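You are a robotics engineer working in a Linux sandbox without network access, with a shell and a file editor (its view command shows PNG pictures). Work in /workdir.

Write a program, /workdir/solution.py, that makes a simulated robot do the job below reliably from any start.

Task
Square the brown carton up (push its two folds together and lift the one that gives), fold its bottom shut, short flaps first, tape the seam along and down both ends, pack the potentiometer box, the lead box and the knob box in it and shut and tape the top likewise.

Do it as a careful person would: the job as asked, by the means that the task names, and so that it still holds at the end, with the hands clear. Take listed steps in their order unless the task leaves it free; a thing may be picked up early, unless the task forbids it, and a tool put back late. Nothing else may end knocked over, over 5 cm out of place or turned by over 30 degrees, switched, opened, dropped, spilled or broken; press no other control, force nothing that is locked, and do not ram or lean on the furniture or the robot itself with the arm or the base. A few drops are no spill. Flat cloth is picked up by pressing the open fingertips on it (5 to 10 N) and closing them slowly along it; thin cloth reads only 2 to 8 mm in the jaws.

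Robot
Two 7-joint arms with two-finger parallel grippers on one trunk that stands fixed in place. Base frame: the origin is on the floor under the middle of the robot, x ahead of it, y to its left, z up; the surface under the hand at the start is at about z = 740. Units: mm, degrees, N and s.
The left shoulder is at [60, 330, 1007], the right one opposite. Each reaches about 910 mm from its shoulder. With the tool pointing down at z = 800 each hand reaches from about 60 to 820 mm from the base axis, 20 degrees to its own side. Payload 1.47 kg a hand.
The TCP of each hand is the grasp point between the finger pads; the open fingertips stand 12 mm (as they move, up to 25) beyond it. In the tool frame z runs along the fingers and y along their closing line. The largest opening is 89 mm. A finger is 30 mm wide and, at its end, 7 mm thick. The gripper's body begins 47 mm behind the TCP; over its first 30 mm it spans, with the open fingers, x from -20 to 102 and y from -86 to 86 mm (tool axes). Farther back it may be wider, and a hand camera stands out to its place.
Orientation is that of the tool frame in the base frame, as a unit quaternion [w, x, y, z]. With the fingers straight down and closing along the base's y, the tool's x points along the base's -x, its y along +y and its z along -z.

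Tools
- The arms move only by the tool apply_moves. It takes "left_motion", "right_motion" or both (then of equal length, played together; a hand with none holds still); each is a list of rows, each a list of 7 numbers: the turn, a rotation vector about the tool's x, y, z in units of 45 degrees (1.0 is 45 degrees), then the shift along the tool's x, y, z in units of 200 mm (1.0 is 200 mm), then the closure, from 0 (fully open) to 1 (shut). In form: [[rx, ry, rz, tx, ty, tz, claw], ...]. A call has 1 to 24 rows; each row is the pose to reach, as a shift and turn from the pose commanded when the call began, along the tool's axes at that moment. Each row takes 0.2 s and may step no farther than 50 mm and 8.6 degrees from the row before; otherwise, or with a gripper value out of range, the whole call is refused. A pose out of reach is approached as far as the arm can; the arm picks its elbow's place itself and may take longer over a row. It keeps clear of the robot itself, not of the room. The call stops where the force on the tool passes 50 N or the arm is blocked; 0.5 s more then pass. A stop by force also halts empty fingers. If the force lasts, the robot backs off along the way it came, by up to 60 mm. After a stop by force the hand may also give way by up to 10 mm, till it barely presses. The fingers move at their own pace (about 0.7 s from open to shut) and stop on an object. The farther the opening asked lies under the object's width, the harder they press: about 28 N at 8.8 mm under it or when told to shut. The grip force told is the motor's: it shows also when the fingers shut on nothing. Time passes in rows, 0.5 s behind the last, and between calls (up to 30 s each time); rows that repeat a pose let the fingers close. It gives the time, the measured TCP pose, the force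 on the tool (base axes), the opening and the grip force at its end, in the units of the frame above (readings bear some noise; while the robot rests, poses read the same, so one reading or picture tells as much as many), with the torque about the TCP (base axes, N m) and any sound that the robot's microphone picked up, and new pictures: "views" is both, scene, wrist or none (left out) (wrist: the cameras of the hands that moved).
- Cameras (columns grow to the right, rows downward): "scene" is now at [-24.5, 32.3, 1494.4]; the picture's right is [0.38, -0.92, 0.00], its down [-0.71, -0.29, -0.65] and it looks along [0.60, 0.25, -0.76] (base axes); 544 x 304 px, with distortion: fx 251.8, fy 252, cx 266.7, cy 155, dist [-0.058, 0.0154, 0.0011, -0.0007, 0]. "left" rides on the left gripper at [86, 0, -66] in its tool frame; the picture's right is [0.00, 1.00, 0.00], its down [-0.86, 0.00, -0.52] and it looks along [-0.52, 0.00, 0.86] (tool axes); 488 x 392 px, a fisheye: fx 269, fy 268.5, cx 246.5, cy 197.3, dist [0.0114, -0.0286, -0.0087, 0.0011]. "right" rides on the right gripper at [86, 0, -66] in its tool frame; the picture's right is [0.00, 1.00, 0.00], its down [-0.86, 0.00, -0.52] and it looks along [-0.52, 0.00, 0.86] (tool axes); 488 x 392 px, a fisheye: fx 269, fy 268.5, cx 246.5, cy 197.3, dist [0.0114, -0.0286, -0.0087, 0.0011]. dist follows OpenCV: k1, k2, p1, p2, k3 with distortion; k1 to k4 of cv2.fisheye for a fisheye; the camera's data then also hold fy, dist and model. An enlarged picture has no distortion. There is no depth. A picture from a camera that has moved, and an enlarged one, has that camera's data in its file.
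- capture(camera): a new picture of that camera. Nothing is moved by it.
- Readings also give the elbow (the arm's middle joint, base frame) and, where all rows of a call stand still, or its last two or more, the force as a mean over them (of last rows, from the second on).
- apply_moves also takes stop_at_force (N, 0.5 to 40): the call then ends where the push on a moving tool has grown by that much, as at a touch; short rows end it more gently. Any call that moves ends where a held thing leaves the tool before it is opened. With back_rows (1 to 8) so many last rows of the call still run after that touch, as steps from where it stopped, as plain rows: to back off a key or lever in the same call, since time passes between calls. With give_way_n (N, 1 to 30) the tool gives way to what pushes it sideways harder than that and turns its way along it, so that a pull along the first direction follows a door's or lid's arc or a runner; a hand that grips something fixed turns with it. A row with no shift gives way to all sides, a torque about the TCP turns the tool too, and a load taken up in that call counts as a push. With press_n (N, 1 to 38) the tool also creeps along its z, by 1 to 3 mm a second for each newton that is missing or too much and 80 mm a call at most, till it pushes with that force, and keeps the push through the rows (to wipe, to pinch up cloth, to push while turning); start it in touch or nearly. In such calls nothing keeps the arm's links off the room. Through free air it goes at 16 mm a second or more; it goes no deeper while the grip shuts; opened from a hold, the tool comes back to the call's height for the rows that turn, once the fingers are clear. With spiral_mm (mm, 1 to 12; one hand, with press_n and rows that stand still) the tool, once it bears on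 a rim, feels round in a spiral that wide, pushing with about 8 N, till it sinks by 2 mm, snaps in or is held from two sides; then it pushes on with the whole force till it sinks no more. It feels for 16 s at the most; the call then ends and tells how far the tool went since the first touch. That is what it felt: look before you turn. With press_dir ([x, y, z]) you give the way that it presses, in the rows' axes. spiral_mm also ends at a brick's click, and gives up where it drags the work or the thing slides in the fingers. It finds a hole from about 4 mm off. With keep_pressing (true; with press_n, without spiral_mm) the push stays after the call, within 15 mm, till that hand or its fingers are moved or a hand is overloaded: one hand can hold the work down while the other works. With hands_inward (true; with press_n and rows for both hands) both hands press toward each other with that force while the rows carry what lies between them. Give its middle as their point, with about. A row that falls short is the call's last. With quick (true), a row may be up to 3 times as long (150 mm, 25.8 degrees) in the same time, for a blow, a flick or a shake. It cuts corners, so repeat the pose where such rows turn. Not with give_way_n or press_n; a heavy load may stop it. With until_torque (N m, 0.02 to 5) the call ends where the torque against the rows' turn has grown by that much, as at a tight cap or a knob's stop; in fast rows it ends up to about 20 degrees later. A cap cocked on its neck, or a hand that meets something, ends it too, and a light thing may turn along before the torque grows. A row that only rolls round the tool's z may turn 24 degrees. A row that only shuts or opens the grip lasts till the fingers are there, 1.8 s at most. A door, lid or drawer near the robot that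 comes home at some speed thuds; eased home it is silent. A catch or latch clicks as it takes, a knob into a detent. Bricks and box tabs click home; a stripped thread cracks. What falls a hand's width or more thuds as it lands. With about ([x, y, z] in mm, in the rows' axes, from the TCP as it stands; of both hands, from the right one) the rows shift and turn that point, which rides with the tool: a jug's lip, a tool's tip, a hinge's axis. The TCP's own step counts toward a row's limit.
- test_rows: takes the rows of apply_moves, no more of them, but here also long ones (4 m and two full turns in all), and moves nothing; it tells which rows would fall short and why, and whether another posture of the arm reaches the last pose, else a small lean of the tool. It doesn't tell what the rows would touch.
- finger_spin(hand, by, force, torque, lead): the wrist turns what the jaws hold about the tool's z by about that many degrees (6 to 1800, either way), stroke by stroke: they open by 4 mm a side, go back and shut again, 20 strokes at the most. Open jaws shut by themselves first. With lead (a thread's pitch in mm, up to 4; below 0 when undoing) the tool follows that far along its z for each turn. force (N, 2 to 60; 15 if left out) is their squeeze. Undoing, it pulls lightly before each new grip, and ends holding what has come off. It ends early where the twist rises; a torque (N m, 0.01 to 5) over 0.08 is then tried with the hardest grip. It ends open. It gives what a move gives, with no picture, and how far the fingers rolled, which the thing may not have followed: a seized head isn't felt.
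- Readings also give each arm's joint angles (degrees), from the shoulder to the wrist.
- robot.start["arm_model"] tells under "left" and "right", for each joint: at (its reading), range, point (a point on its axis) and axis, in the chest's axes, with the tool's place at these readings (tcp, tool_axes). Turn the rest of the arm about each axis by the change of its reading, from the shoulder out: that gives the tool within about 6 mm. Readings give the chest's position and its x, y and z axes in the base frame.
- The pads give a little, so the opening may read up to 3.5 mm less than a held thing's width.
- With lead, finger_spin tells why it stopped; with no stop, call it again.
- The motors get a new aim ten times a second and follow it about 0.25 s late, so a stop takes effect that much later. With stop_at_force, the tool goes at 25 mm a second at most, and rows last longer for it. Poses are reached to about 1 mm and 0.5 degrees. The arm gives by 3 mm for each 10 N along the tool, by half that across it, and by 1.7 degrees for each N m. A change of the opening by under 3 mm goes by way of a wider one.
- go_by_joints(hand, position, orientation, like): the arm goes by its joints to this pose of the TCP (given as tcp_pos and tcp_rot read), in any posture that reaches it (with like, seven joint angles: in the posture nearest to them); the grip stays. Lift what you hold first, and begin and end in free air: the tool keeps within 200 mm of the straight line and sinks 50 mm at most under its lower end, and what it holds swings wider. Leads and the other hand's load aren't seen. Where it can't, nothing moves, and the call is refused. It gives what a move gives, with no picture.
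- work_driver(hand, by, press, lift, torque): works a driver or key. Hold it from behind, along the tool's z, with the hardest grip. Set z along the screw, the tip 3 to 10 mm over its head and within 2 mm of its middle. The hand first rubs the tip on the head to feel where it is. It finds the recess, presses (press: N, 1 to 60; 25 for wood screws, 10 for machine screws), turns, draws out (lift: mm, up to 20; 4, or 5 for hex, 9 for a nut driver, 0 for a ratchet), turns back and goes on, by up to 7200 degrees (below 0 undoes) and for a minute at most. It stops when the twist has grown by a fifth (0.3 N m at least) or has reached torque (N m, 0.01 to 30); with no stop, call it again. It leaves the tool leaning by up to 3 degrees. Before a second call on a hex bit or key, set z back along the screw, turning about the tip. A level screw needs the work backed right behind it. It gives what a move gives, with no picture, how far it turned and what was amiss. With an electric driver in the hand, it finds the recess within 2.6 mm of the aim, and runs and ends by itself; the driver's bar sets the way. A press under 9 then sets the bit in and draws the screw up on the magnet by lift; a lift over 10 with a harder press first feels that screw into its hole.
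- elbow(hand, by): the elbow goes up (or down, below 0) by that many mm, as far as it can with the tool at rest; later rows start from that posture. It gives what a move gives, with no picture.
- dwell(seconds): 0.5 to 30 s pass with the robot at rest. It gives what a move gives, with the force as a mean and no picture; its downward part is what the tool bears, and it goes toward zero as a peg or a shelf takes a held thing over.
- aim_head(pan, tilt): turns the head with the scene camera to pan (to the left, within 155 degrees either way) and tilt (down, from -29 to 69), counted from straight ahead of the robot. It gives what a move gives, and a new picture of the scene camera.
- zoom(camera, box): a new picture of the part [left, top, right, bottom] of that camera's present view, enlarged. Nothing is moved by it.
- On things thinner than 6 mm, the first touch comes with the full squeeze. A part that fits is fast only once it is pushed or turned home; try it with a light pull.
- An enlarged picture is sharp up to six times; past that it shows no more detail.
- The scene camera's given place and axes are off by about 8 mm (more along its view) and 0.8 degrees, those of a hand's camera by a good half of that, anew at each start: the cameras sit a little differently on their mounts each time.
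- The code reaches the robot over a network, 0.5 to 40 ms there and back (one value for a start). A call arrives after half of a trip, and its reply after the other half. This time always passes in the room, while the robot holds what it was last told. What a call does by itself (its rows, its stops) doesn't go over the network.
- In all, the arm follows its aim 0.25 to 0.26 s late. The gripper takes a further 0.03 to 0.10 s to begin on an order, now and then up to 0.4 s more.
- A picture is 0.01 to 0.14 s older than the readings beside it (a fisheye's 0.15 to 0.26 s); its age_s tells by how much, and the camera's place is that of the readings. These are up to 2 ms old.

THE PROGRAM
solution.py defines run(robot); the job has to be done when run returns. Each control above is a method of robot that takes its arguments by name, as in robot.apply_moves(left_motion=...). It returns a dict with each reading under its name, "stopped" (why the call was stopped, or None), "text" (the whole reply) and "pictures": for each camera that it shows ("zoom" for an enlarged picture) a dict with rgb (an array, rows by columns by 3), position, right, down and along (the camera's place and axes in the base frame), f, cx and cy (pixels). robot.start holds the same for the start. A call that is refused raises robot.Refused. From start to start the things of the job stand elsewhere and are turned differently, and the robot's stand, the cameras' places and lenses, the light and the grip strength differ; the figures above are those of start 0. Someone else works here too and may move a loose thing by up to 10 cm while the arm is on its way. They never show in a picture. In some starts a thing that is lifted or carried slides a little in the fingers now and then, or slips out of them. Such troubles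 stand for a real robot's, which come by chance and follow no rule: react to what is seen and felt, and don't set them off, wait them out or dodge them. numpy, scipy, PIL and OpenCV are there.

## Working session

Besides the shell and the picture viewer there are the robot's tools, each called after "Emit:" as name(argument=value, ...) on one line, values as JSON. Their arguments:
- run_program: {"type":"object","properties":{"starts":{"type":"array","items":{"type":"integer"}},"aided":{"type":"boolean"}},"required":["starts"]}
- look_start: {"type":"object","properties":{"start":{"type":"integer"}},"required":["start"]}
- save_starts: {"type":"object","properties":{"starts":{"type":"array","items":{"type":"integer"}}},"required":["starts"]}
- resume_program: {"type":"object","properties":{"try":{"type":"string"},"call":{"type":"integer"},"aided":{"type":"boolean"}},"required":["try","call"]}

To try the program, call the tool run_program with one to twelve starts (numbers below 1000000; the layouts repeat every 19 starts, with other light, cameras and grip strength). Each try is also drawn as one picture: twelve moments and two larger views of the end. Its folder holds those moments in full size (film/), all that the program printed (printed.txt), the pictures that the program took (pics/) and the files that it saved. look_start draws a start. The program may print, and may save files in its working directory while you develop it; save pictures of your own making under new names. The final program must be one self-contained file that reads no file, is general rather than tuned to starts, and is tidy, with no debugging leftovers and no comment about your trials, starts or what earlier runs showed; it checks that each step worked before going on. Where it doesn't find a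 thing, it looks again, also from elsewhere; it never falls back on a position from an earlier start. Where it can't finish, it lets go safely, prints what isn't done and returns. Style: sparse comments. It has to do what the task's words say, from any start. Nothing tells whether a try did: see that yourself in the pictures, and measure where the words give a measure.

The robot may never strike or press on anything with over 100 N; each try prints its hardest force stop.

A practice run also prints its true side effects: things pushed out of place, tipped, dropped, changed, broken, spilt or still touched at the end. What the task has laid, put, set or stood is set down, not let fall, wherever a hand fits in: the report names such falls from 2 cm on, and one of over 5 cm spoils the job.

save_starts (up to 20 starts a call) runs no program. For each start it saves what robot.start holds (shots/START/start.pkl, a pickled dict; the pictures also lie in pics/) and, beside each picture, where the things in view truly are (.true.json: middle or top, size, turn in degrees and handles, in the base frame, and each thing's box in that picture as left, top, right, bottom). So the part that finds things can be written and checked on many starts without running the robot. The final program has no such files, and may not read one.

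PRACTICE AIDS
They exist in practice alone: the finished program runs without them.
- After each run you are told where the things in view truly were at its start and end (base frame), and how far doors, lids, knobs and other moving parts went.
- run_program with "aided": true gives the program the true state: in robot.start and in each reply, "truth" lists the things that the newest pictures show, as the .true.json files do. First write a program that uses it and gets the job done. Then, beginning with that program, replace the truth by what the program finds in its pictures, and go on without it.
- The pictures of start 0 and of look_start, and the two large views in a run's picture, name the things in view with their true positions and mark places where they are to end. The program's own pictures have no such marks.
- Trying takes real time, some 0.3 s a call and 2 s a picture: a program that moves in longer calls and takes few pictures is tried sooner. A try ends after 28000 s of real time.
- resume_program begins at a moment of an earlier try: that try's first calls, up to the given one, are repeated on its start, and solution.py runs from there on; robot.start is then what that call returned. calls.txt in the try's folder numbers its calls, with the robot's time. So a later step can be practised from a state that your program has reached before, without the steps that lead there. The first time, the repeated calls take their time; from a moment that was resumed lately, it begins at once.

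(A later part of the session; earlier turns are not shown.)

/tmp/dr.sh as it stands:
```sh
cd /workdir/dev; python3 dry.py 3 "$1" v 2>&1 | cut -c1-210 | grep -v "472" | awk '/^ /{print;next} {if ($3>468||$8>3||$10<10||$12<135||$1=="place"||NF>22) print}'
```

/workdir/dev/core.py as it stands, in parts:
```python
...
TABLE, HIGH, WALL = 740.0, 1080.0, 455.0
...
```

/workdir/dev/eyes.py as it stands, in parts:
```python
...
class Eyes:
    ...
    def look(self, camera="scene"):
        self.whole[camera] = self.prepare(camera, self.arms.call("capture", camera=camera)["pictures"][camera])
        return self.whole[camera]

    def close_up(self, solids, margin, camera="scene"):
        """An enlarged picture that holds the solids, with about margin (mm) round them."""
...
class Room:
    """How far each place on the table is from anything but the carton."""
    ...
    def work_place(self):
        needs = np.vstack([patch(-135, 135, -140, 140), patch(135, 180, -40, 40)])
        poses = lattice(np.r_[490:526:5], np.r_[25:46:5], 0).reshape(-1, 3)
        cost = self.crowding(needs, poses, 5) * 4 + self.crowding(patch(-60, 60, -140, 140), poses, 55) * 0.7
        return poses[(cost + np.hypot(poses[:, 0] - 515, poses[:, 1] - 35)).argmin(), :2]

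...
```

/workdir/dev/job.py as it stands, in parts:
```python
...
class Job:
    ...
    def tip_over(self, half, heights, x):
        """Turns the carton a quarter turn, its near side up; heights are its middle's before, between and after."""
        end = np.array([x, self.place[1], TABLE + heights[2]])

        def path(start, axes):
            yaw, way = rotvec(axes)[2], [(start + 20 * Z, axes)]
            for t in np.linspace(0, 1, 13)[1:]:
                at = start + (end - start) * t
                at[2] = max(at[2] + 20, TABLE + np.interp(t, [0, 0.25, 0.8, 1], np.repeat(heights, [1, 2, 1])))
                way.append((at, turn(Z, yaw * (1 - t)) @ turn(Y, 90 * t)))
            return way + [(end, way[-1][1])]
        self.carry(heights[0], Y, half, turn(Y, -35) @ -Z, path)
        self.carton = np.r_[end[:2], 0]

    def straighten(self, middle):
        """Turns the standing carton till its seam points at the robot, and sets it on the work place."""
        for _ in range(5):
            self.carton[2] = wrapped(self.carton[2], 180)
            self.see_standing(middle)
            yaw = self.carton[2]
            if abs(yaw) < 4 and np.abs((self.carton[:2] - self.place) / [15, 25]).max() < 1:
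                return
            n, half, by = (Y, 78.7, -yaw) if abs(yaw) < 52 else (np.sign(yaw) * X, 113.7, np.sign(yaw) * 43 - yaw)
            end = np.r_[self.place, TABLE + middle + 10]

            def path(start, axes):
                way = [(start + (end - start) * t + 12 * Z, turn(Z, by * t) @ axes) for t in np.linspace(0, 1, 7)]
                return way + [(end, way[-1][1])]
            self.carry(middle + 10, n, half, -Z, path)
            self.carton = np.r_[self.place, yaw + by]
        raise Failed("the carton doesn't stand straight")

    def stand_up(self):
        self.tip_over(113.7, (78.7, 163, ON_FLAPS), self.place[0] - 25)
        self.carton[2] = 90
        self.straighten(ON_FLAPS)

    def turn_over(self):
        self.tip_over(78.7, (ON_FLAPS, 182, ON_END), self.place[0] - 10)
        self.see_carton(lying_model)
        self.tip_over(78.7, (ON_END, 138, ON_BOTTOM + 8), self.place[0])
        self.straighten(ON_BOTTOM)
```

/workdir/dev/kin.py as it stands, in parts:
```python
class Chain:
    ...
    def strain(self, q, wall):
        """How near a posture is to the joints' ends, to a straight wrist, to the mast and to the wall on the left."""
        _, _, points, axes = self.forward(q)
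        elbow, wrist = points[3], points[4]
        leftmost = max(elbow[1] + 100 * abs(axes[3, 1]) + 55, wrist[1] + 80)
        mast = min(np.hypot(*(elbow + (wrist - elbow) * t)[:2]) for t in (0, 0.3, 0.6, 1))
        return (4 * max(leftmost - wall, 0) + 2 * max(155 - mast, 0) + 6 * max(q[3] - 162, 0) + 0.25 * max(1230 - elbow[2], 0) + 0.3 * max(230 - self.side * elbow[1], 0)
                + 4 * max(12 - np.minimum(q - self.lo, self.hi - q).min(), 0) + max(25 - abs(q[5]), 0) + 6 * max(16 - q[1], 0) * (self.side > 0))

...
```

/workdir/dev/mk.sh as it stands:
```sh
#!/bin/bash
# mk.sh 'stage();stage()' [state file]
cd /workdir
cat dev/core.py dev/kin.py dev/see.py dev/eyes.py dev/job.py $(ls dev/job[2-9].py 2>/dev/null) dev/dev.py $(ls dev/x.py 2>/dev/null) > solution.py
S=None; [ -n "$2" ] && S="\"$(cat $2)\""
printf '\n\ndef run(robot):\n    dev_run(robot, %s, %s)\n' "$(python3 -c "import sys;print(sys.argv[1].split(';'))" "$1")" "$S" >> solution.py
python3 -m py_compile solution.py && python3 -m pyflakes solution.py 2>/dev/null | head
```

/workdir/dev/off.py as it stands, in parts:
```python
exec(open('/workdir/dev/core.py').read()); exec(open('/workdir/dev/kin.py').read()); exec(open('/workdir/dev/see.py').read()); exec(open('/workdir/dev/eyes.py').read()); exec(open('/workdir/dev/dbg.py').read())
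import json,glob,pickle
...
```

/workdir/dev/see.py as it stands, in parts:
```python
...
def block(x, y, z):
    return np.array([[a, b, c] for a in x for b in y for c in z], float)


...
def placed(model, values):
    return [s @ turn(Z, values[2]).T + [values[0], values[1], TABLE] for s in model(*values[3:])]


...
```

```bash
cd /workdir; python3 - <<'EOF'
s=open('dev/kin.py').read()
s=s.replace('2 * max(155 - mast, 0)','2 * max(150 - mast, 0)')
open('dev/kin.py','w').write(s)
s=open('dev/job.py').read()
s=s.replace('''        end = np.array([x, self.place[1], TABLE + heights[2]])
''','''        end = np.array([x, 20, TABLE + heights[2]])
''')
s=s.replace('self.place[0] - 25)','475)').replace('ON_END), self.place[0] - 10)','ON_END), 490)').replace('ON_BOTTOM + 8), self.place[0])','ON_BOTTOM + 8), 495)')
s=s.replace('''            n, half, by = (Y, 78.7, -yaw) if abs(yaw) < 52 else (np.sign(yaw) * X, 113.7, np.sign(yaw) * 43 - yaw)
            end = np.r_[self.place, TABLE + middle + 10]
''','''            n, half, by, place = Y, 78.7, -yaw, self.place
            if abs(yaw) > 52:
                n, half, by, place = np.sign(yaw) * X, 113.7, np.sign(yaw) * 43 - yaw, (490, 15)
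            end = np.r_[place, TABLE + middle + 10]
''').replace('self.carton = np.r_[self.place, yaw + by]','self.carton = np.r_[place, yaw + by]')
s=s.replace('np.abs((self.carton[:2] - self.place) / [15, 25]).max() < 1','np.abs(self.carton[:2] - self.place).max() < 12')
open('dev/job.py','w').write(s)
EOF
(bash /tmp/dr.sh '[(490,25),(490,45),(515,35)]' > /tmp/o1 &  bash /tmp/dr.sh '[(525,25),(525,45),(500,35)]' > /tmp/o2; wait; cat /tmp/o1 /tmp/o2 | grep -v pick_gun) 2>/dev/null
```

```text
tape         j4 173
tape         j4 173
tape         j4 173
tape         j4 173
tape         j4 173
tape         j4 173
place (490, 25)
      {'step': 31} rows ['carry', 'approach'] l [483. 145. 864.] [122.  18. -97. 147. 112.  26.  10.] r [ 483. -105.  863.] [ 130.  -15. -108.  156.   -4.  -21.  103.]
   cost 106 r [-20. -13.  10. 117.  46.  79.  66.] ['tape']
      {'mast': 134} rows ['tape', 'roll'] r [ 278.   15. 1009.] [ 21. -48.  53. 159. 116.   9.  43.]
      {'mast': 129} rows ['tape', 'roll'] r [ 266.   15. 1011.] [ 25. -48.  53. 159. 114.   6.  46.]
      {'mast': 122} rows ['tape', 'roll'] r [250.  15. 999.] [ 26. -50.  57. 161. 117.   6.  47.]
      {'mast': 121} rows ['tape', 'roll'] r [250.  15. 985.] [ 22. -52.  62. 161. 123.   9.  45.]
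      {'mast': 119} rows ['tape', 'roll'] r [250.  15. 967.] [ 18. -55.  67. 162. 129.  13.  42.]
tape         wall 438 lim 101 408 miss   1 gap  61 mast 119 low  876 sink  893 step 21  118s 52 calls 
place (490, 45)
      {'gap': 14} rows ['fold_short'] l [547.  48. 926.] [ 54.  15. -27. 109.  13.  48.  21.] r [424.  42. 930.] [  27.    2.   21.  127.  -16.   35. -119.]
      {'gap': 9} rows ['fold_short'] l [566.  48. 893.] [ 52.  21. -26. 107.  17.  46.  18.] r [407.  42. 894.] [  26.    6.   22.  127.   -9.   36. -125.]
short        wall 438 lim 338 740 miss   0 gap   9 mast 216 low 1120 sink 1080 step 10   26s 10 calls 
      {'step': 32} rows ['carry', 'approach'] l [483. 170. 876.] [ 121.   35. -102.  150.  108.   43.   18.] r [483. -80. 876.] [ 132.  -14. -101.  154.   11.  -19.   95.]
   cost 71 r [ 40. -18. -41. 119.  33.  70.  75.] ['tape']
place (515, 35)
      {'gap': 14} rows ['fold_short'] l [591.  38. 893.] [ 40.  24. -14. 101.  12.  47.  21.] r [432.  32. 894.] [  45.    7.   -0.  125.   -4.   36. -132.]
      {'step': 31} rows ['carry', 'approach'] l [483. 145. 864.] [122.  18. -97. 147. 112.  26.  10.] r [ 483. -105.  863.] [ 130.  -15. -108.  156.   -4.  -21.  103.]
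   cost 77 r [ 30. -16. -33. 118.  36.  71.  73.] ['tape']
tape         j4 173
tape         j4 173
tape         j4 173
tape         j4 173
tape         j4 173
tape         j4 173
place (525, 25)
      {'step': 31} rows ['carry', 'approach'] l [483. 145. 864.] [122.  18. -97. 147. 112.  26.  10.] r [ 483. -105.  863.] [ 130.  -15. -108.  156.   -4.  -21.  103.]
   cost 73 r [ 20. -14. -24. 118.  39.  73.  71.] ['tape']
place (525, 45)
      {'step': 31} rows ['carry', 'approach'] l [483. 145. 864.] [122.  18. -97. 147. 112.  26.  10.] r [ 483. -105.  863.] [ 130.  -15. -108.  156.   -4.  -21.  103.]
place (500, 35)
      {'step': 31} rows ['carry', 'approach'] l [483. 145. 864.] [122.  18. -97. 147. 112.  26.  10.] r [ 483. -105.  863.] [ 130.  -15. -108.  156.   -4.  -21.  103.]
   cost 82 r [ 30. -16. -33. 118.  36.  71.  73.] ['tape']
```

```bash
cd /workdir; cat > dev/x.py <<'EOF'


def setp(job):
    job.place = Room(job.eyes.look()).work_place(); print("place", job.place)
    job.eyes.close_up([block((700, 890), (-250, 170), (740, 1005))], 0)


def peek(job):
    for c in ("scene", "left", "right"):
        job.eyes.close_up(placed(lambda: job.shape, job.carton), 10, c)
EOF
dev/mk.sh 'setp(job);straighten(ON_FLAPS);fold_short(ON_FLAPS,0,162);fold_long(ON_FLAPS,0);tape(ON_FLAPS,44);peek(job);turn_over();splay()' runs/044_start3/state_end.txt
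```

```text
(no output)
```

Emit:
resume_program(try="044_start3", call=130, aided=true)

```text
start 3: the program ran to its end; ended at 501 s after 178 calls; force stops 0; side effects: none; picture: runs/049_start3/film.png
truly, at the start (base frame, mm): brown carton middle [418.0, 37.0, 742.0], turned -90.0 degrees; potentiometer box middle [280.0, 212.0, 760.0], turned 80.0 degrees; brown carton inside top [373.0, 37.0, 818.0], turned -90.0 degrees; lead box middle [473.0, 255.0, 760.0], turned 47.0 degrees; knob box middle [639.0, 287.0, 760.0], turned -114.0 degrees; brown carton left top flap middle [503.0, 73.0, 748.0], turned to 0.0 degrees (shut 90.0, open 0.0); brown carton front top flap middle [507.0, 37.0, 742.0], turned to 0.0 degrees (shut 90.0, open 0.0); brown carton left wall middle [418.0, 73.0, 748.0], turned to 2.0 degrees (shut 90.0, open 0.0); brown carton back top flap middle [507.0, -113.0, 751.0], turned to 0.0 degrees (shut 90.0, open 0.0); brown carton back wall middle [418.0, -112.0, 751.0], turned to 178.0 degrees (shut 90.0, open 0.0); brown carton left bottom flap middle [333.0, 73.0, 748.0], turned to 0.0 degrees (shut 90.0, open 0.0); brown carton front bottom flap middle [329.0, 37.0, 742.0], turned to 0.0 degrees (shut 90.0, open 0.0); brown carton back bottom flap middle [329.0, -112.0, 751.0], turned to 0.0 degrees (shut 90.0, open 0.0); carton leaflet middle [797.0, -38.0, 873.0], turned -90.0 degrees; red tape gun middle [447.0, -374.0, 769.0], turned 10.0 degrees
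truly, at the end (base frame, mm): brown carton middle [519.0, -44.0, 792.0], turned 179.0 degrees; potentiometer box middle [278.0, 224.0, 760.0], turned 82.0 degrees; brown carton inside top [520.0, 33.0, 748.0], turned 179.0 degrees; lead box middle [473.0, 258.0, 760.0], turned 46.0 degrees; knob box middle [639.0, 287.0, 760.0], turned -114.0 degrees; brown carton back top flap middle [515.0, 135.0, 872.0], turned to -41.6 degrees (shut 90.0, open 0.0); brown carton front top flap middle [519.0, -68.0, 872.0], turned to -40.1 degrees (shut 90.0, open 0.0); brown carton right top flap middle [405.0, 34.0, 877.0], turned to 0.2 degrees (shut 90.0, open 0.0)
truly, parts that move: brown carton left top flap turns from 90 (shut) to 0 (open) degrees: 0 at the start, 0 to 0 on the way, -0 at the end; brown carton front top flap turns from 90 (shut) to 0 (open) degrees: 0 at the start, -69.7 to 1.5 on the way, -40.1 at the end; brown carton left wall turns from 90 (shut) to 0 (open) degrees: 2 at the start, 2 to 89.1 on the way, 87.5 at the end; brown carton back top flap turns from 90 (shut) to 0 (open) degrees: 0 at the start, -72.2 to 1.6 on the way, -41.6 at the end; brown carton back wall turns from 90 (shut) to 0 (open) degrees: 178 at the start, 90.9 to 178 on the way, 92.5 at the end; brown carton left bottom flap turns from 90 (shut) to 0 (open) degrees: 0 at the start, -0.1 to 150.8 on the way, 89.8 at the end; brown carton front bottom flap turns from 90 (shut) to 0 (open) degrees: 0 at the start, 0 to 90.3 on the way, 90.1 at the end; brown carton back bottom flap turns from 90 (shut) to 0 (open) degrees: 0 at the start, 0 to 90.3 on the way, 90 at the end
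bf=90 ftf=0 lbf=90 lw=87 rbf=100 rw=87 [0.29]
    roll -100 53 felt 3.6 off [ 1.5 -0.5] F [0 0 4] L [ 1 -1  0] rip
    roll -114 42 felt 0.8 off [ 5.1 -0.5] F [-1 -1  1] L [1 0 0] 
    roll -114 42 felt 4.0 off [ 5.6 -0.5] F [-4  0  1] L [ 3  0 -1] 
    roll -114 28 felt 3.4 off [ 6.7 -0.5] F [-3 -1  1] L [ 4  0 -1] 
    roll -114 10 felt 3.6 off [ 7.5 -0.5] F [-4  0  1] L [3 0 0] rip
    roll -114 -8 felt 3.6 off [ 8.4 -0.5] F [-4  0  1] L [ 3 -1  0] rip
== cut126: call 226 t=360
  tilt 46 heard: snap t=361 l e[1, 0, 3] F[4.7, 0.3, -0.9] w88 r e[-2, -1, 0] F[-5.0, -0.4, -3.3] w22
  away heard: snap t=365 l e[-1, -1, 2] F[0.2, -0.2, -0.8] w88 r e[-1, -2, 2] F[0.0, 0.4, -4.0] w22
  gun down -1.3 t=388 l e[0, 0, 0] F[0.3, -0.4, -1.9] w88 r e[0, 0, 0] F[0.0, 0.1, -2.9] w22
tape gun [447.8, -368.7, 10.4] [0.62]
== peekjob: call 239 t=396
== turn_over: call 244 t=396
unmoved? scene 0.37 [2.1, -2.1, 2.2] [0.37]
  squeezed -5.2 t=407 l e[3, 7, 2] F[1.3, 8.8, 0.5] w60 r e[1, -2, -2] F[-2.6, -8.6, 1.0] w60
  carried t=410 l e[2, 7, 0] F[2.5, 10.1, -3.1] w60 r e[2, -3, -1] F[-2.7, -10.7, 1.6] w61
  set 0.8 t=413 l e[0, 0, 0] F[0.4, 0.6, 0.7] w60 r e[0, 0, 0] F[-0.1, -1.5, 1.4] w60
carton [491.2, 17.8, -0.8] true [493.   21.5 853.5] front [492. -55.] yaw 89.0 bbf=90 btf=1 bw=93 ftf=-0 lbf=90 lw=87 [0.65]
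unmoved? scene 0.34 [2.2, 0.1, 0.5] [0.34]
  squeezed -2.6 t=432 l e[1, 4, -1] F[-1.9, 8.8, 1.8] w60 r e[0, -1, 0] F[-0.2, -8.4, 2.5] w60
  carried t=435 l e[4, 3, -1] F[-2.1, 10.8, 0.9] w60 r e[-1, -2, -1] F[2.8, -11.3, -2.2] w60
  set -4.8 t=438 l e[0, 0, 0] F[0.3, 1.4, 0.4] w60 r e[0, 0, 0] F[0.0, -1.5, 0.5] w60
carton [496.5, 21.5, -2.8, 1.2, 0.0, 2.3, 2.8, 0.5] btf=1 ftf=0 rtf=0 [0.60]
unmoved? scene 0.61 [-0.0, -0.2, 0.0] [0.61]
  squeezed -7.3 t=458 l e[0, 5, 0] F[-0.5, 10.3, 0.6] w59 r e[3, -8, 0] F[-0.7, -9.2, 1.9] w60
  carried t=460 l e[-1, 4, -1] F[-0.6, 9.7, -0.7] w59 r e[4, -10, 0] F[0.6, -9.9, -0.3] w60
  set 1.2 t=463 l e[0, 0, 0] F[0.0, 1.4, 0.9] w59 r e[0, 0, 0] F[0.1, -0.4, 0.0] w59
carton [516.4, 31.3, -0.2, 2.4, 0.0, 2.7, 1.0, 2.4] btf=1 ftf=0 rtf=0 [0.56]
== splay: call 296 t=470
unmoved? scene 0.55 [-0.3, -0.2, -0.1] [0.55]
  splayed t=482 l e[2, -2, 0] F[-0.3, -3.5, 3.8] w0 r e[2, 3, 4] F[-1.3, 2.9, 3.3] w0
    carton [] true [517.  33. 792.] front [519. -44.] yaw 179.0 bbf=90 btf=-72 bw=92 fbf=90 ftf=-69 lbf=90 lw=88 rtf=0 rw=88 [0.55]
carton [517.0, 31.9, -1.0, 2.6, 0.0, 2.3, -41.6, -38.7] btf=-42 ftf=-40 rtf=0 [0.62]
== end: call 308 t=501
```

```bash
cd /workdir; head -42 runs/049_start3/printed.txt | cut -c1-170; ls runs/049_start3/pics/*zoom.png | xargs -n1 basename | tr '\n' ' '
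```

```text
== setpjob: call 130 t=188
place [515.  35.]
== straightenON_FLAPS: call 132 t=188
carton [498.5, 3.6, -0.1, -3.1, -1.1, 3.7, 0.4, 2.0] true [497.5   4.5 866. ] front [493. -72.] yaw 0.0 bw=93 fbf=0 lbf=-0 lw=87 [0.83]
unmoved? scene 0.84 [-0.0, 0.1, 0.0] [0.84]
  squeezed -6.7 t=198 l e[3, 7, 1] F[0.6, 9.1, -0.6] w60 r e[0, -5, -1] F[-0.6, -8.9, 1.4] w59
  carried t=200 l e[4, 8, 1] F[1.1, 7.3, -0.6] w60 r e[0, -5, -2] F[-0.2, -8.5, -1.1] w60
  set 2.2 t=202 l e[0, 0, 0] F[0.1, 1.0, -0.1] w60 r e[0, 0, 0] F[-1.1, -1.0, 0.2] w60
carton [515.4, 37.0, -0.0, -3.6, -1.1, 3.6, 1.7, 1.0] true [514.5  37.  866. ] front [510. -40.] yaw 0.0 bw=94 fbf=0 lbf=-0 lw=86 [0.85]
== fold_shortON_FLAPS0162: call 148 t=211
unmoved? scene 0.28 [0.2, 0.1, 0.1] [0.28]
  short t=231 l e[0, -1, 1] F[-3.8, 0.1, 2.6] w0 r e[1, -2, 2] F[1.5, -0.5, 1.7] w0
    carton [] true [507.  36. 866.] front [505. -41.] yaw 0.0 bw=92 fbf=0 ftf=2 lbf=150 lw=88 rbf=172 rw=88 [0.28]
carton [511.8, 37.0, -0.5, -2.7, 90.0, 90.1, 1.6, 0.8] true [510.5  37.  866. ] front [507. -40.] yaw 0.0 bw=93 fbf=0 lbf=87 lw=87 rbf=100 [0.79]
== fold_longON_FLAPS0: call 161 t=247
unmoved? scene 0.80 [-0.0, 0.0, 0.0] [0.80]
  long t=260 l e[1, -3, 2] F[0.9, -2.4, 7.6] w0 r e[2, 3, 9] F[1.1, 1.5, 9.2] w0
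    carton [] true [512.   39.5 866. ] front [508. -37.] yaw -1.0 bbf=87 btf=2 bw=92 fbf=74 ftf=-0 lbf=89 lw=88 rbf=100 rw=88 [0.80]
carton [511.1, 40.3, -1.3, -5.9, 89.9, 90.0, 42.6, 37.6] true [511.  41. 866.] front [507. -36.] yaw -1.0 bbf=44 bw=93 fbf=37 lbf=88 lw=87 rbf=100 [0.55]
== tapeON_FLAPS44: call 175 t=267
tape gun [447.6, -371.6, 10.2] [0.59]
unmoved? right 0.33 [0.8, -1.0, 0.4] [0.33]
  gripped t=277 l e[-1, 0, 0] F[0.8, -0.3, -0.4] w88 r e[1, 0, -1] F[1.1, -0.9, 0.4] w22
in hand [ 2.3 -0.4 -1.2] 0.28 centre err [-3.6 -0.2  1.4] handle [-97.  -17.1  30.6]
unmoved? scene 0.29 [2.3, 1.1, 0.6] [0.29]
  held t=295 l e[1, -1, 5] F[-1.4, -0.9, 9.7] w46 r e[0, 0, 0] F[-0.6, 0.1, -4.5] w22
    carton [] true [511.5  41.5 866. ] front [507. -35.] yaw -1.0 bbf=89 btf=1 bw=92 fbf=88 ftf=0 lbf=90 lw=88 rbf=100 rw=88 [0.29]
    roll 114 -8 felt 3.4 off [0.7 0. ] F [ 3 -1  1] L [1 0 7] 
    roll 114 -8 felt 3.7 off [-1.5  0. ] F [4 0 1] L [-2  0  8] 
    roll 114 5 felt 4.9 off [-1.7  0. ] F [5 0 0] L [-2 -1  8] rip
    roll 114 25 felt 5.0 off [-1.7  0. ] F [ 5 -1 -1] L [-2  0 10] rip
    roll 114 42 felt 4.9 off [-1.8  0. ] F [5 0 1] L [-2  0  9] rip
    roll 100 53 felt 1.2 off [-1.8 -1.6] F [0 0 1] L [-1  1  8] rip
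    roll 100 53 felt -0.4 off [-1.8 -3.8] F [-1  0  0] L [-1  1  9] 
    roll 100 53 felt 4.0 off [-1.8 -4.4] F [0 0 4] L [-2  0  9] 
    roll 100 53 felt 6.2 off [-1.8 -4.4] F [0 0 6] L [0 1 8] 
    roll 85 53 felt 9.8 off [-1.8 -3.4] F [ 0 -1 10] L [-1  0  8] rip
    roll 60 53 felt 7.4 off [-1.8 -3.3] F [0 0 7] L [-1  0  8] rip
    roll 35 53 felt 8.1 off [-1.8 -2.9] F [1 0 8] L [-1 -1  8] rip
    roll 10 53 felt 4.4 off [-1.8 -3.6] F [0 0 4] L [-1 -1  0] rip
    roll -15 53 felt 7.9 off [-1.8 -2.4] F [1 0 8] L [0 0 0] rip
    roll -40 53 felt 9.4 off [-1.8  0.4] F [-1  0  9] L [0 1 0] rip, rip
157_zoom.png 159_zoom.png 160_zoom.png 164_zoom.png 176_zoom.png 181_zoom.png 192_zoom.png 196_zoom.png 205_zoom.png 207_zoom.png 208_zoom.png 212_zoom.png 220_zoom.png 223_zoom.png 277_zoom.png 278_zoom.png 280_zoom.png 282_zoom.png 286_zoom.png 298_zoom.png 300_zoom.png 301_zoom.png 302_zoom.png 305_zoom.png 309_zoom.png 320_zoom.png 324_zoom.png 337_zoom.png 341_zoom.png 349_zoom.png 
```

View /workdir/runs/049_start3/film.png

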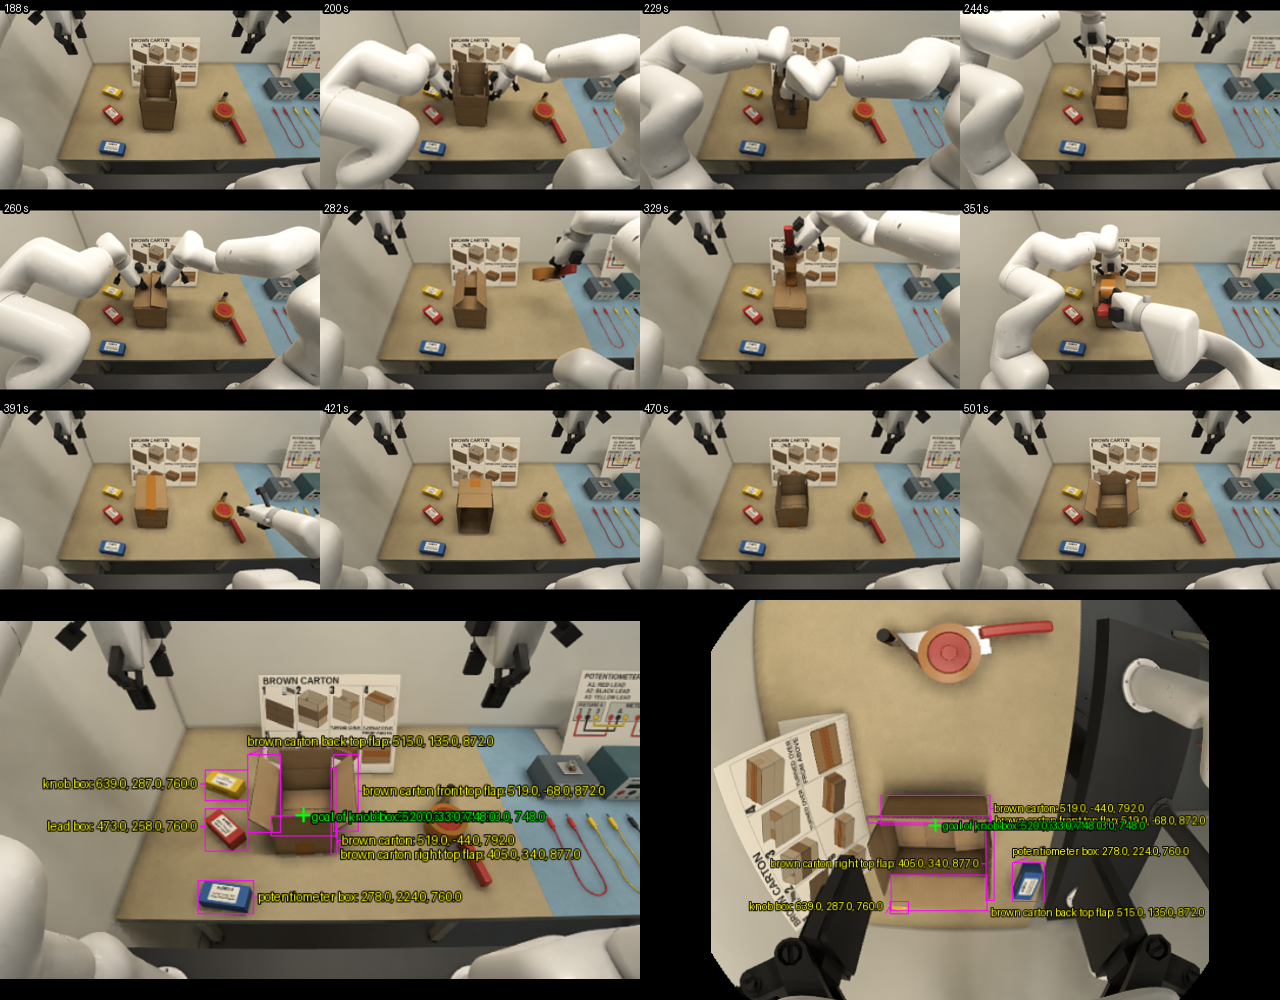

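```bash
cd /workdir; ls dev runs | head -100; wc -l dev/*.py; cat dev/mk.sh
```

```text
dev:
core.py
dbg.py
dev.py
dry.py
e1.py
e2.py
e_flaps.py
exp_square.py
eyes.py
job.py
job2.py
job3.py
kin.py
last.sh
mk.sh
mont.py
off.py
old
plan.py
see.py
x.py

runs:
002_start17
003_start17
004_start3
005_start17
006_start17
007_start17
008_start10
009_start17
010_start17
011_start17
012_start17
013_start17
014_start17
015_start17
016_start17
017_start17
017_start36
018_start17
019_start17
020_start17
021_start17
022_start17
023_start17
024_start17
025_start17
026_start17
027_start17
028_start17
029_start17
030_start17
031_start17
032_start17
033_start17
034_start17
035_start17
036_start17
037_start17
038_start0
038_start7
039_start0
039_start1
039_start2
039_start3
039_start4
039_start5
039_start6
039_start7
039_start8
039_start9
040_start0
041_start0
042_start0
043_start0
044_start3
045_start3
046_start3
047_start3
048_start3
049_start3
  201 dev/core.py
   83 dev/dbg.py
   93 dev/dev.py
  122 dev/dry.py
   34 dev/e1.py
   17 dev/e2.py
   36 dev/e_flaps.py
   50 dev/exp_square.py
  148 dev/eyes.py
  344 dev/job.py
  191 dev/job2.py
   79 dev/job3.py
   75 dev/kin.py
   16 dev/mont.py
   50 dev/off.py
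   32 dev/plan.py
  179 dev/see.py
   10 dev/x.py
 1760 total
#!/bin/bash
# mk.sh 'stage();stage()' [state file]
cd /workdir
cat dev/core.py dev/kin.py dev/see.py dev/eyes.py dev/job.py $(ls dev/job[2-9].py 2>/dev/null) dev/dev.py $(ls dev/x.py 2>/dev/null) > solution.py
S=None; [ -n "$2" ] && S="\"$(cat $2)\""
printf '\n\ndef run(robot):\n    dev_run(robot, %s, %s)\n' "$(python3 -c "import sys;print(sys.argv[1].split(';'))" "$1")" "$S" >> solution.py
python3 -m py_compile solution.py && python3 -m pyflakes solution.py 2>/dev/null | head
```

```bash
cd /workdir; cat dev/core.py dev/dev.py dev/x.py
```

```text
import math
import re

import cv2
import numpy as np
from scipy.spatial.transform import Rotation as Rot

HANDS = ("left", "right")
X, Y, Z = np.eye(3)
SIDE = {"left": 1, "right": -1}
TABLE, HIGH, WALL = 740.0, 1080.0, 455.0


class Failed(Exception):
    pass


def unit(v):
    v = np.asarray(v, float)
    return v / np.linalg.norm(v)


def turn(axis, deg):
    return Rot.from_rotvec(unit(axis) * math.radians(deg)).as_matrix()


def tool(z, x):
    """Tool axes with the fingers along z and the camera's side towards x."""
    z = unit(z)
    x = unit(np.asarray(x, float) - z * np.dot(x, z))
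    return np.column_stack([x, np.cross(z, x), z])


def from_quat(q):
    return Rot.from_quat([q[1], q[2], q[3], q[0]]).as_matrix()


def to_quat(R):
    q = Rot.from_matrix(R).as_quat()
    return [float(q[3]), float(q[0]), float(q[1]), float(q[2])]


def rotvec(R):
    return Rot.from_matrix(R).as_rotvec(degrees=True)


def wrapped(angle, period=360):
    return (angle + period / 2) % period - period / 2


def ramp(value, off, on):
    return np.clip((value - off) / (on - off), 0, 1)


class Arms:
    def __init__(self, robot):
        self.robot = robot
        self.now = dict(robot.start)
        self.chain = {h: Chain(robot.start, h) for h in HANDS}
        self.cmd = {h: self.pose(h) for h in HANDS}
        self.claw = {h: closure(self.width(h)) for h in HANDS}
        self.heard = ""

    def pose(self, h):
        return np.array(self.now[h + "_tcp_pos"], float), from_quat(self.now[h + "_tcp_rot"])

    def pos(self, h):
        return self.pose(h)[0]

    def width(self, h):
        return self.now[h + "_width"]

    def force(self, h):
        return np.array(self.now[h + "_wrist_force"], float)

    def joints(self, h):
        return np.array(self.now[h + "_joint angles"], float)

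    def call(self, name, **kw):
        reply = getattr(self.robot, name)(**kw)
        self.now.update(reply)
        self.heard += " ".join(re.findall(r"heard: .*", reply["text"]))
        return reply

    def sync(self, *hands):
        """Later moves count from where the hands truly are, which takes out the arms' own errors."""
        for h in hands or HANDS:
            self.cmd[h] = self.pose(h)

    def jump(self, h, p, R, joints):
        reply = self.call("go_by_joints", hand=h, position=p.tolist(), orientation=to_quat(R), like=[float(v) for v in joints])
        self.sync(h)
        if reply["stopped"]:
            raise Failed(f"the {h} arm was stopped: {reply['stopped']}")

    def jump_upright(self, h, p, R, first):
        self.jump(h, p, R, self.chain[h].posture(p, R, first)[0])

    def plan(self, h, path, wrist=80):
        """The cost of a path, and the posture at its start that suits it best."""
        return self.chain[h].plan(self.steps({h: path}, 30, 8, {h: (*path[0][:2], 0.0)})[h], wrist)

    def prepare(self, h, path, wrist=80):
        """Goes by joints to a path's start, with the elbow set for the rest of it."""
        cost, joints = self.plan(h, path, wrist)
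        if cost > 600:
            raise Failed(f"the {h} hand can't reach its work")
        self.jump(h, *path[0][:2], joints)

    def steps(self, paths, mm, deg, last=None):
        """Cuts waypoints (position, axes, closure; None keeps) into rows that both hands share."""
        last = last or {h: (*self.cmd[h], self.claw[h]) for h in paths}
        out = {h: [] for h in paths}
        for i in range(max(len(p) for p in paths.values())):
            goal, n = {}, 1
            for h, path in paths.items():
                w = tuple(path[i]) + (None,) * 3 if i < len(path) else (None,) * 3
                goal[h] = tuple(last[h][k] if w[k] is None else w[k] for k in range(3))
                far = np.linalg.norm(goal[h][0] - last[h][0]) / mm
                wide = np.linalg.norm(rotvec(last[h][1].T @ goal[h][1])) / deg
                n = max(n, math.ceil(max(far, wide) - 1e-6))
            for h in paths:
                (p0, R0, _), (p1, R1, c) = last[h], goal[h]
                v = rotvec(R0.T @ R1)
                for k in range(1, n + 1):
                    R = R0 @ Rot.from_rotvec(v * k / n, degrees=True).as_matrix()
                    out[h].append((p0 + (p1 - p0) * k / n, R, c))
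                last[h] = goal[h]
        return out

    def rows(self, h, poses):
        p0, R0 = self.cmd[h]
        return [[*map(float, rotvec(R0.T @ R) / 45), *map(float, R0.T @ (p - p0) / 200), float(np.clip(c, 0, 1))]
                for p, R, c in poses]

    def play(self, mm=45.0, deg=8.0, frame=None, holding=False, **kw):
        """Plays waypoints, given in frame (origin, axes), and tells why they were stopped, if they were."""
        paths = {h: kw.pop(h) for h in HANDS if h in kw}
        if frame is not None:
            paths = {h: [framed(frame, w) for w in path] for h, path in paths.items()}
        poses = self.steps(paths, mm, deg)
        total, i, freed = len(next(iter(poses.values()))), 0, 0
        while i < total:
            size = math.ceil((total - i) / math.ceil((total - i) / 22))
            reply = self.call("apply_moves", **{h + "_motion": self.rows(h, poses[h][i:i + size]) for h in poses}, **kw)
            why, short = reply["stopped"], re.search(r".*out of reach.*", reply["text"])
            for h in poses:
                p, R, self.claw[h] = poses[h][i + size - 1]
                self.cmd[h] = self.pose(h) if why or short or "press_n" in kw else (p, R)
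            if short:
                raise Failed(short.group(0))
            # a finger that comes free of what it pushed is reported like a lost load
            if why and "held thing" in why and not holding and freed < 8:
                row = re.search(r"row (\d+)", why)
                i, freed = i + (int(row.group(1)) - 1 if row else size - 1), freed + 1
                rest = self.steps({h: poses[h][i:] for h in poses}, max(mm, 20), deg)
                poses, total, i = rest, len(next(iter(rest.values()))), 0
            elif why:
                return why
            else:
                i += size
        return None

    def move(self, **kw):
        why = self.play(**kw)
        if why:
            raise Failed(f"a move was stopped: {why}")

    def hover(self, **kw):
        self.move(**kw)
        self.sync(*[h for h in HANDS if h in kw])

    def shift(self, by, *hands, **kw):
        self.move(**{h: [(self.cmd[h][0] + by,)] for h in hands}, **kw)


def framed(frame, waypoint):
    p, R, claw = (*waypoint, None, None)[:3]
    return frame[0] + frame[1] @ p, None if R is None else frame[1] @ R, claw


def overhead(waypoint):
    p, R = waypoint[:2]
    return np.array([np.clip(p[0], 380, 580), min(p[1], 330), max(p[2], HIGH)]), tool(-Z, R[:, 0])


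def from_above(path):
    return [(overhead(path[0])[0], path[0][1]), *path, overhead(path[-1])]


def frame_at(pose, height=0.0):
    return np.array([pose[0], pose[1], TABLE + height]), turn(Z, pose[2])


def tip(width):
    """How far the fingertips stand beyond the TCP at this opening."""
    return math.sqrt(3600 - (width / 2 - 6) ** 2) - 34.3


def closure(width):
    return 1 - width / 89


def note(job, tag, values):
    T = truth(job.arms) if job.arms.now.get("truth") else {}
    s = ""
    if "carton" in tag and "brown carton" in T and "brown carton back wall" in T:
        a, b = (np.array(T[n]["centre"]) for n in ("brown carton", "brown carton back wall"))
        s = " true %s front %s yaw %s" % ((a + b) / 2, a[:2], T["brown carton"]["yaw"])
    if "carton" in tag:
        s += "".join(" %s=%.0f" % ("".join(w[0] for w in n.split()[2:]), t["now"]) for n, t in sorted(T.items()) if "now" in t and (t["now"] or "wall" in n))
    for n in T:
        if "carton" not in tag and tag in n:
            s = " true %s %s" % (T[n]["centre"], T[n].get("yaw"))
    print("%s %s%s [%.2f]" % (tag, np.round(values, 1).tolist(), s, getattr(job.eyes, "share", 0)))


def state(job, tag):
    A = job.arms
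    print("  %s t=%.0f" % (tag, A.now["clock"]), *["%s e%s F%s w%.0f" % (h[0], np.round(A.pos(h) - A.cmd[h][0]).astype(int).tolist(), A.force(h).tolist(), A.width(h)) for h in HANDS])


def dev_run(robot, stages, saved=None):
    import pickle, base64, zlib, traceback
    job = Job(robot)
    count = [0]
    call = job.arms.call
    def counted(name, **kw):
        count[0] += 1
        return call(name, **kw)
    job.arms.call = counted
    match = job.eyes.match
    def matched(pic, hue, model, *a, **kw):
        v, share = match(pic, hue, model, *a, **kw)
        job.eyes.share = share
        cv2.imwrite("fit_%03d.png" % count[0], overlay(pic, placed(model, v))[..., ::-1])
        return v, share
    job.eyes.match = matched
    if saved:
        d = pickle.loads(zlib.decompress(base64.b64decode(saved)))
        count[0] = d["count"]
        job.__dict__.update(d["job"]); job.eyes.__dict__.update(d["eyes"]); job.arms.__dict__.update(d["arms"])
    def save(name):
        whole = {"scene": {**{k: v for k, v in job.eyes.whole["scene"].items() if k != "tint"}, "rgb": np.zeros_like(job.eyes.whole["scene"]["rgb"])}} if job.eyes.whole else {}
        d = dict(count=count[0], job={k: v for k, v in job.__dict__.items() if k not in ("arms", "eyes", "save")},
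                 eyes=dict(error=job.eyes.error, table=job.eyes.table, whole=whole), arms=dict(cmd=job.arms.cmd, claw=job.arms.claw))
        open("state_%s.txt" % name, "w").write(base64.b64encode(zlib.compress(pickle.dumps(d))).decode())
        print("== %s: call %d t=%.0f" % (name, count[0], job.arms.now["clock"]))
    job.save = save
    try:
        for stage in stages:
            save(re.sub(r"\W+", "", stage))
            eval(stage if "(job" in stage else "job." + stage, globals(), dict(job=job))
        save("end")
    except Exception:
        print('FAILED', [l.strip() for l in traceback.format_exc().split('\n') if ', in ' in l][-4:], traceback.format_exc().strip().split('\n')[-1][:300])
        state(job, "failed"); print(job.arms.joints("left"), job.arms.joints("right"))
        job.arms.call("capture", camera="scene")


def overlay(pic, solids, im=None, col=(0, 255, 0)):
    im = (pic['rgb'] if im is None else im).copy()
    sh = [project(pic, s) for s in solids]; i, j, t, n = outline(sh); c = np.vstack(sh)
    for p in (1 - t) * c[i] + t * c[j]:
        if inside(pic, p, 2): im[int(round(p[1])), int(round(p[0]))] = col
    return im


def truth(A):
    t = A.now.get("truth")
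    if isinstance(t, dict):
        t = t.get("things", t)
    return {x["name"]: x for x in t}


def snap(job):
    if job.arms.now.get("truth") is not None:
        job.arms.call("capture", camera="scene")
        note(job, "    carton", [])


def note_grip(job, pic, solids, values, share, held):
    cv2.imwrite("grip_%04d.png" % job.arms.now["clock"], overlay(pic, solids)[..., ::-1])
    s = ""
    g = truth(job.arms).get("red tape gun") if job.arms.now.get("truth") else None
    if g:
        o, G = framed(job.arms.pose("right"), held)[:2]
        s = "centre err %s handle %s" % (np.round(G.T @ (np.array(g["centre"]) - o) - [0, 0, 29], 1), np.round(G.T @ (np.array(g["handles"][0]) - o), 1))
    print("in hand", np.round(values, 1), "%.2f" % share, s)


def note_roll(job, x, z, facing, felt, offset, free):
    A = job.arms
    print("    roll %.0f %.0f felt %.1f off %s F %s L %s %s" % (x, z, felt, np.round(offset[::2], 1), np.round(A.force("right") - free).astype(int), np.round(A.force("left")).astype(int), " ".join(re.findall(r"heard: (.*)", A.now["text"]))[:30]))


def setp(job):
    job.place = Room(job.eyes.look()).work_place(); print("place", job.place)
    job.eyes.close_up([block((700, 890), (-250, 170), (740, 1005))], 0)


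def peek(job):
    for c in ("scene", "left", "right"):
        job.eyes.close_up(placed(lambda: job.shape, job.carton), 10, c)
```

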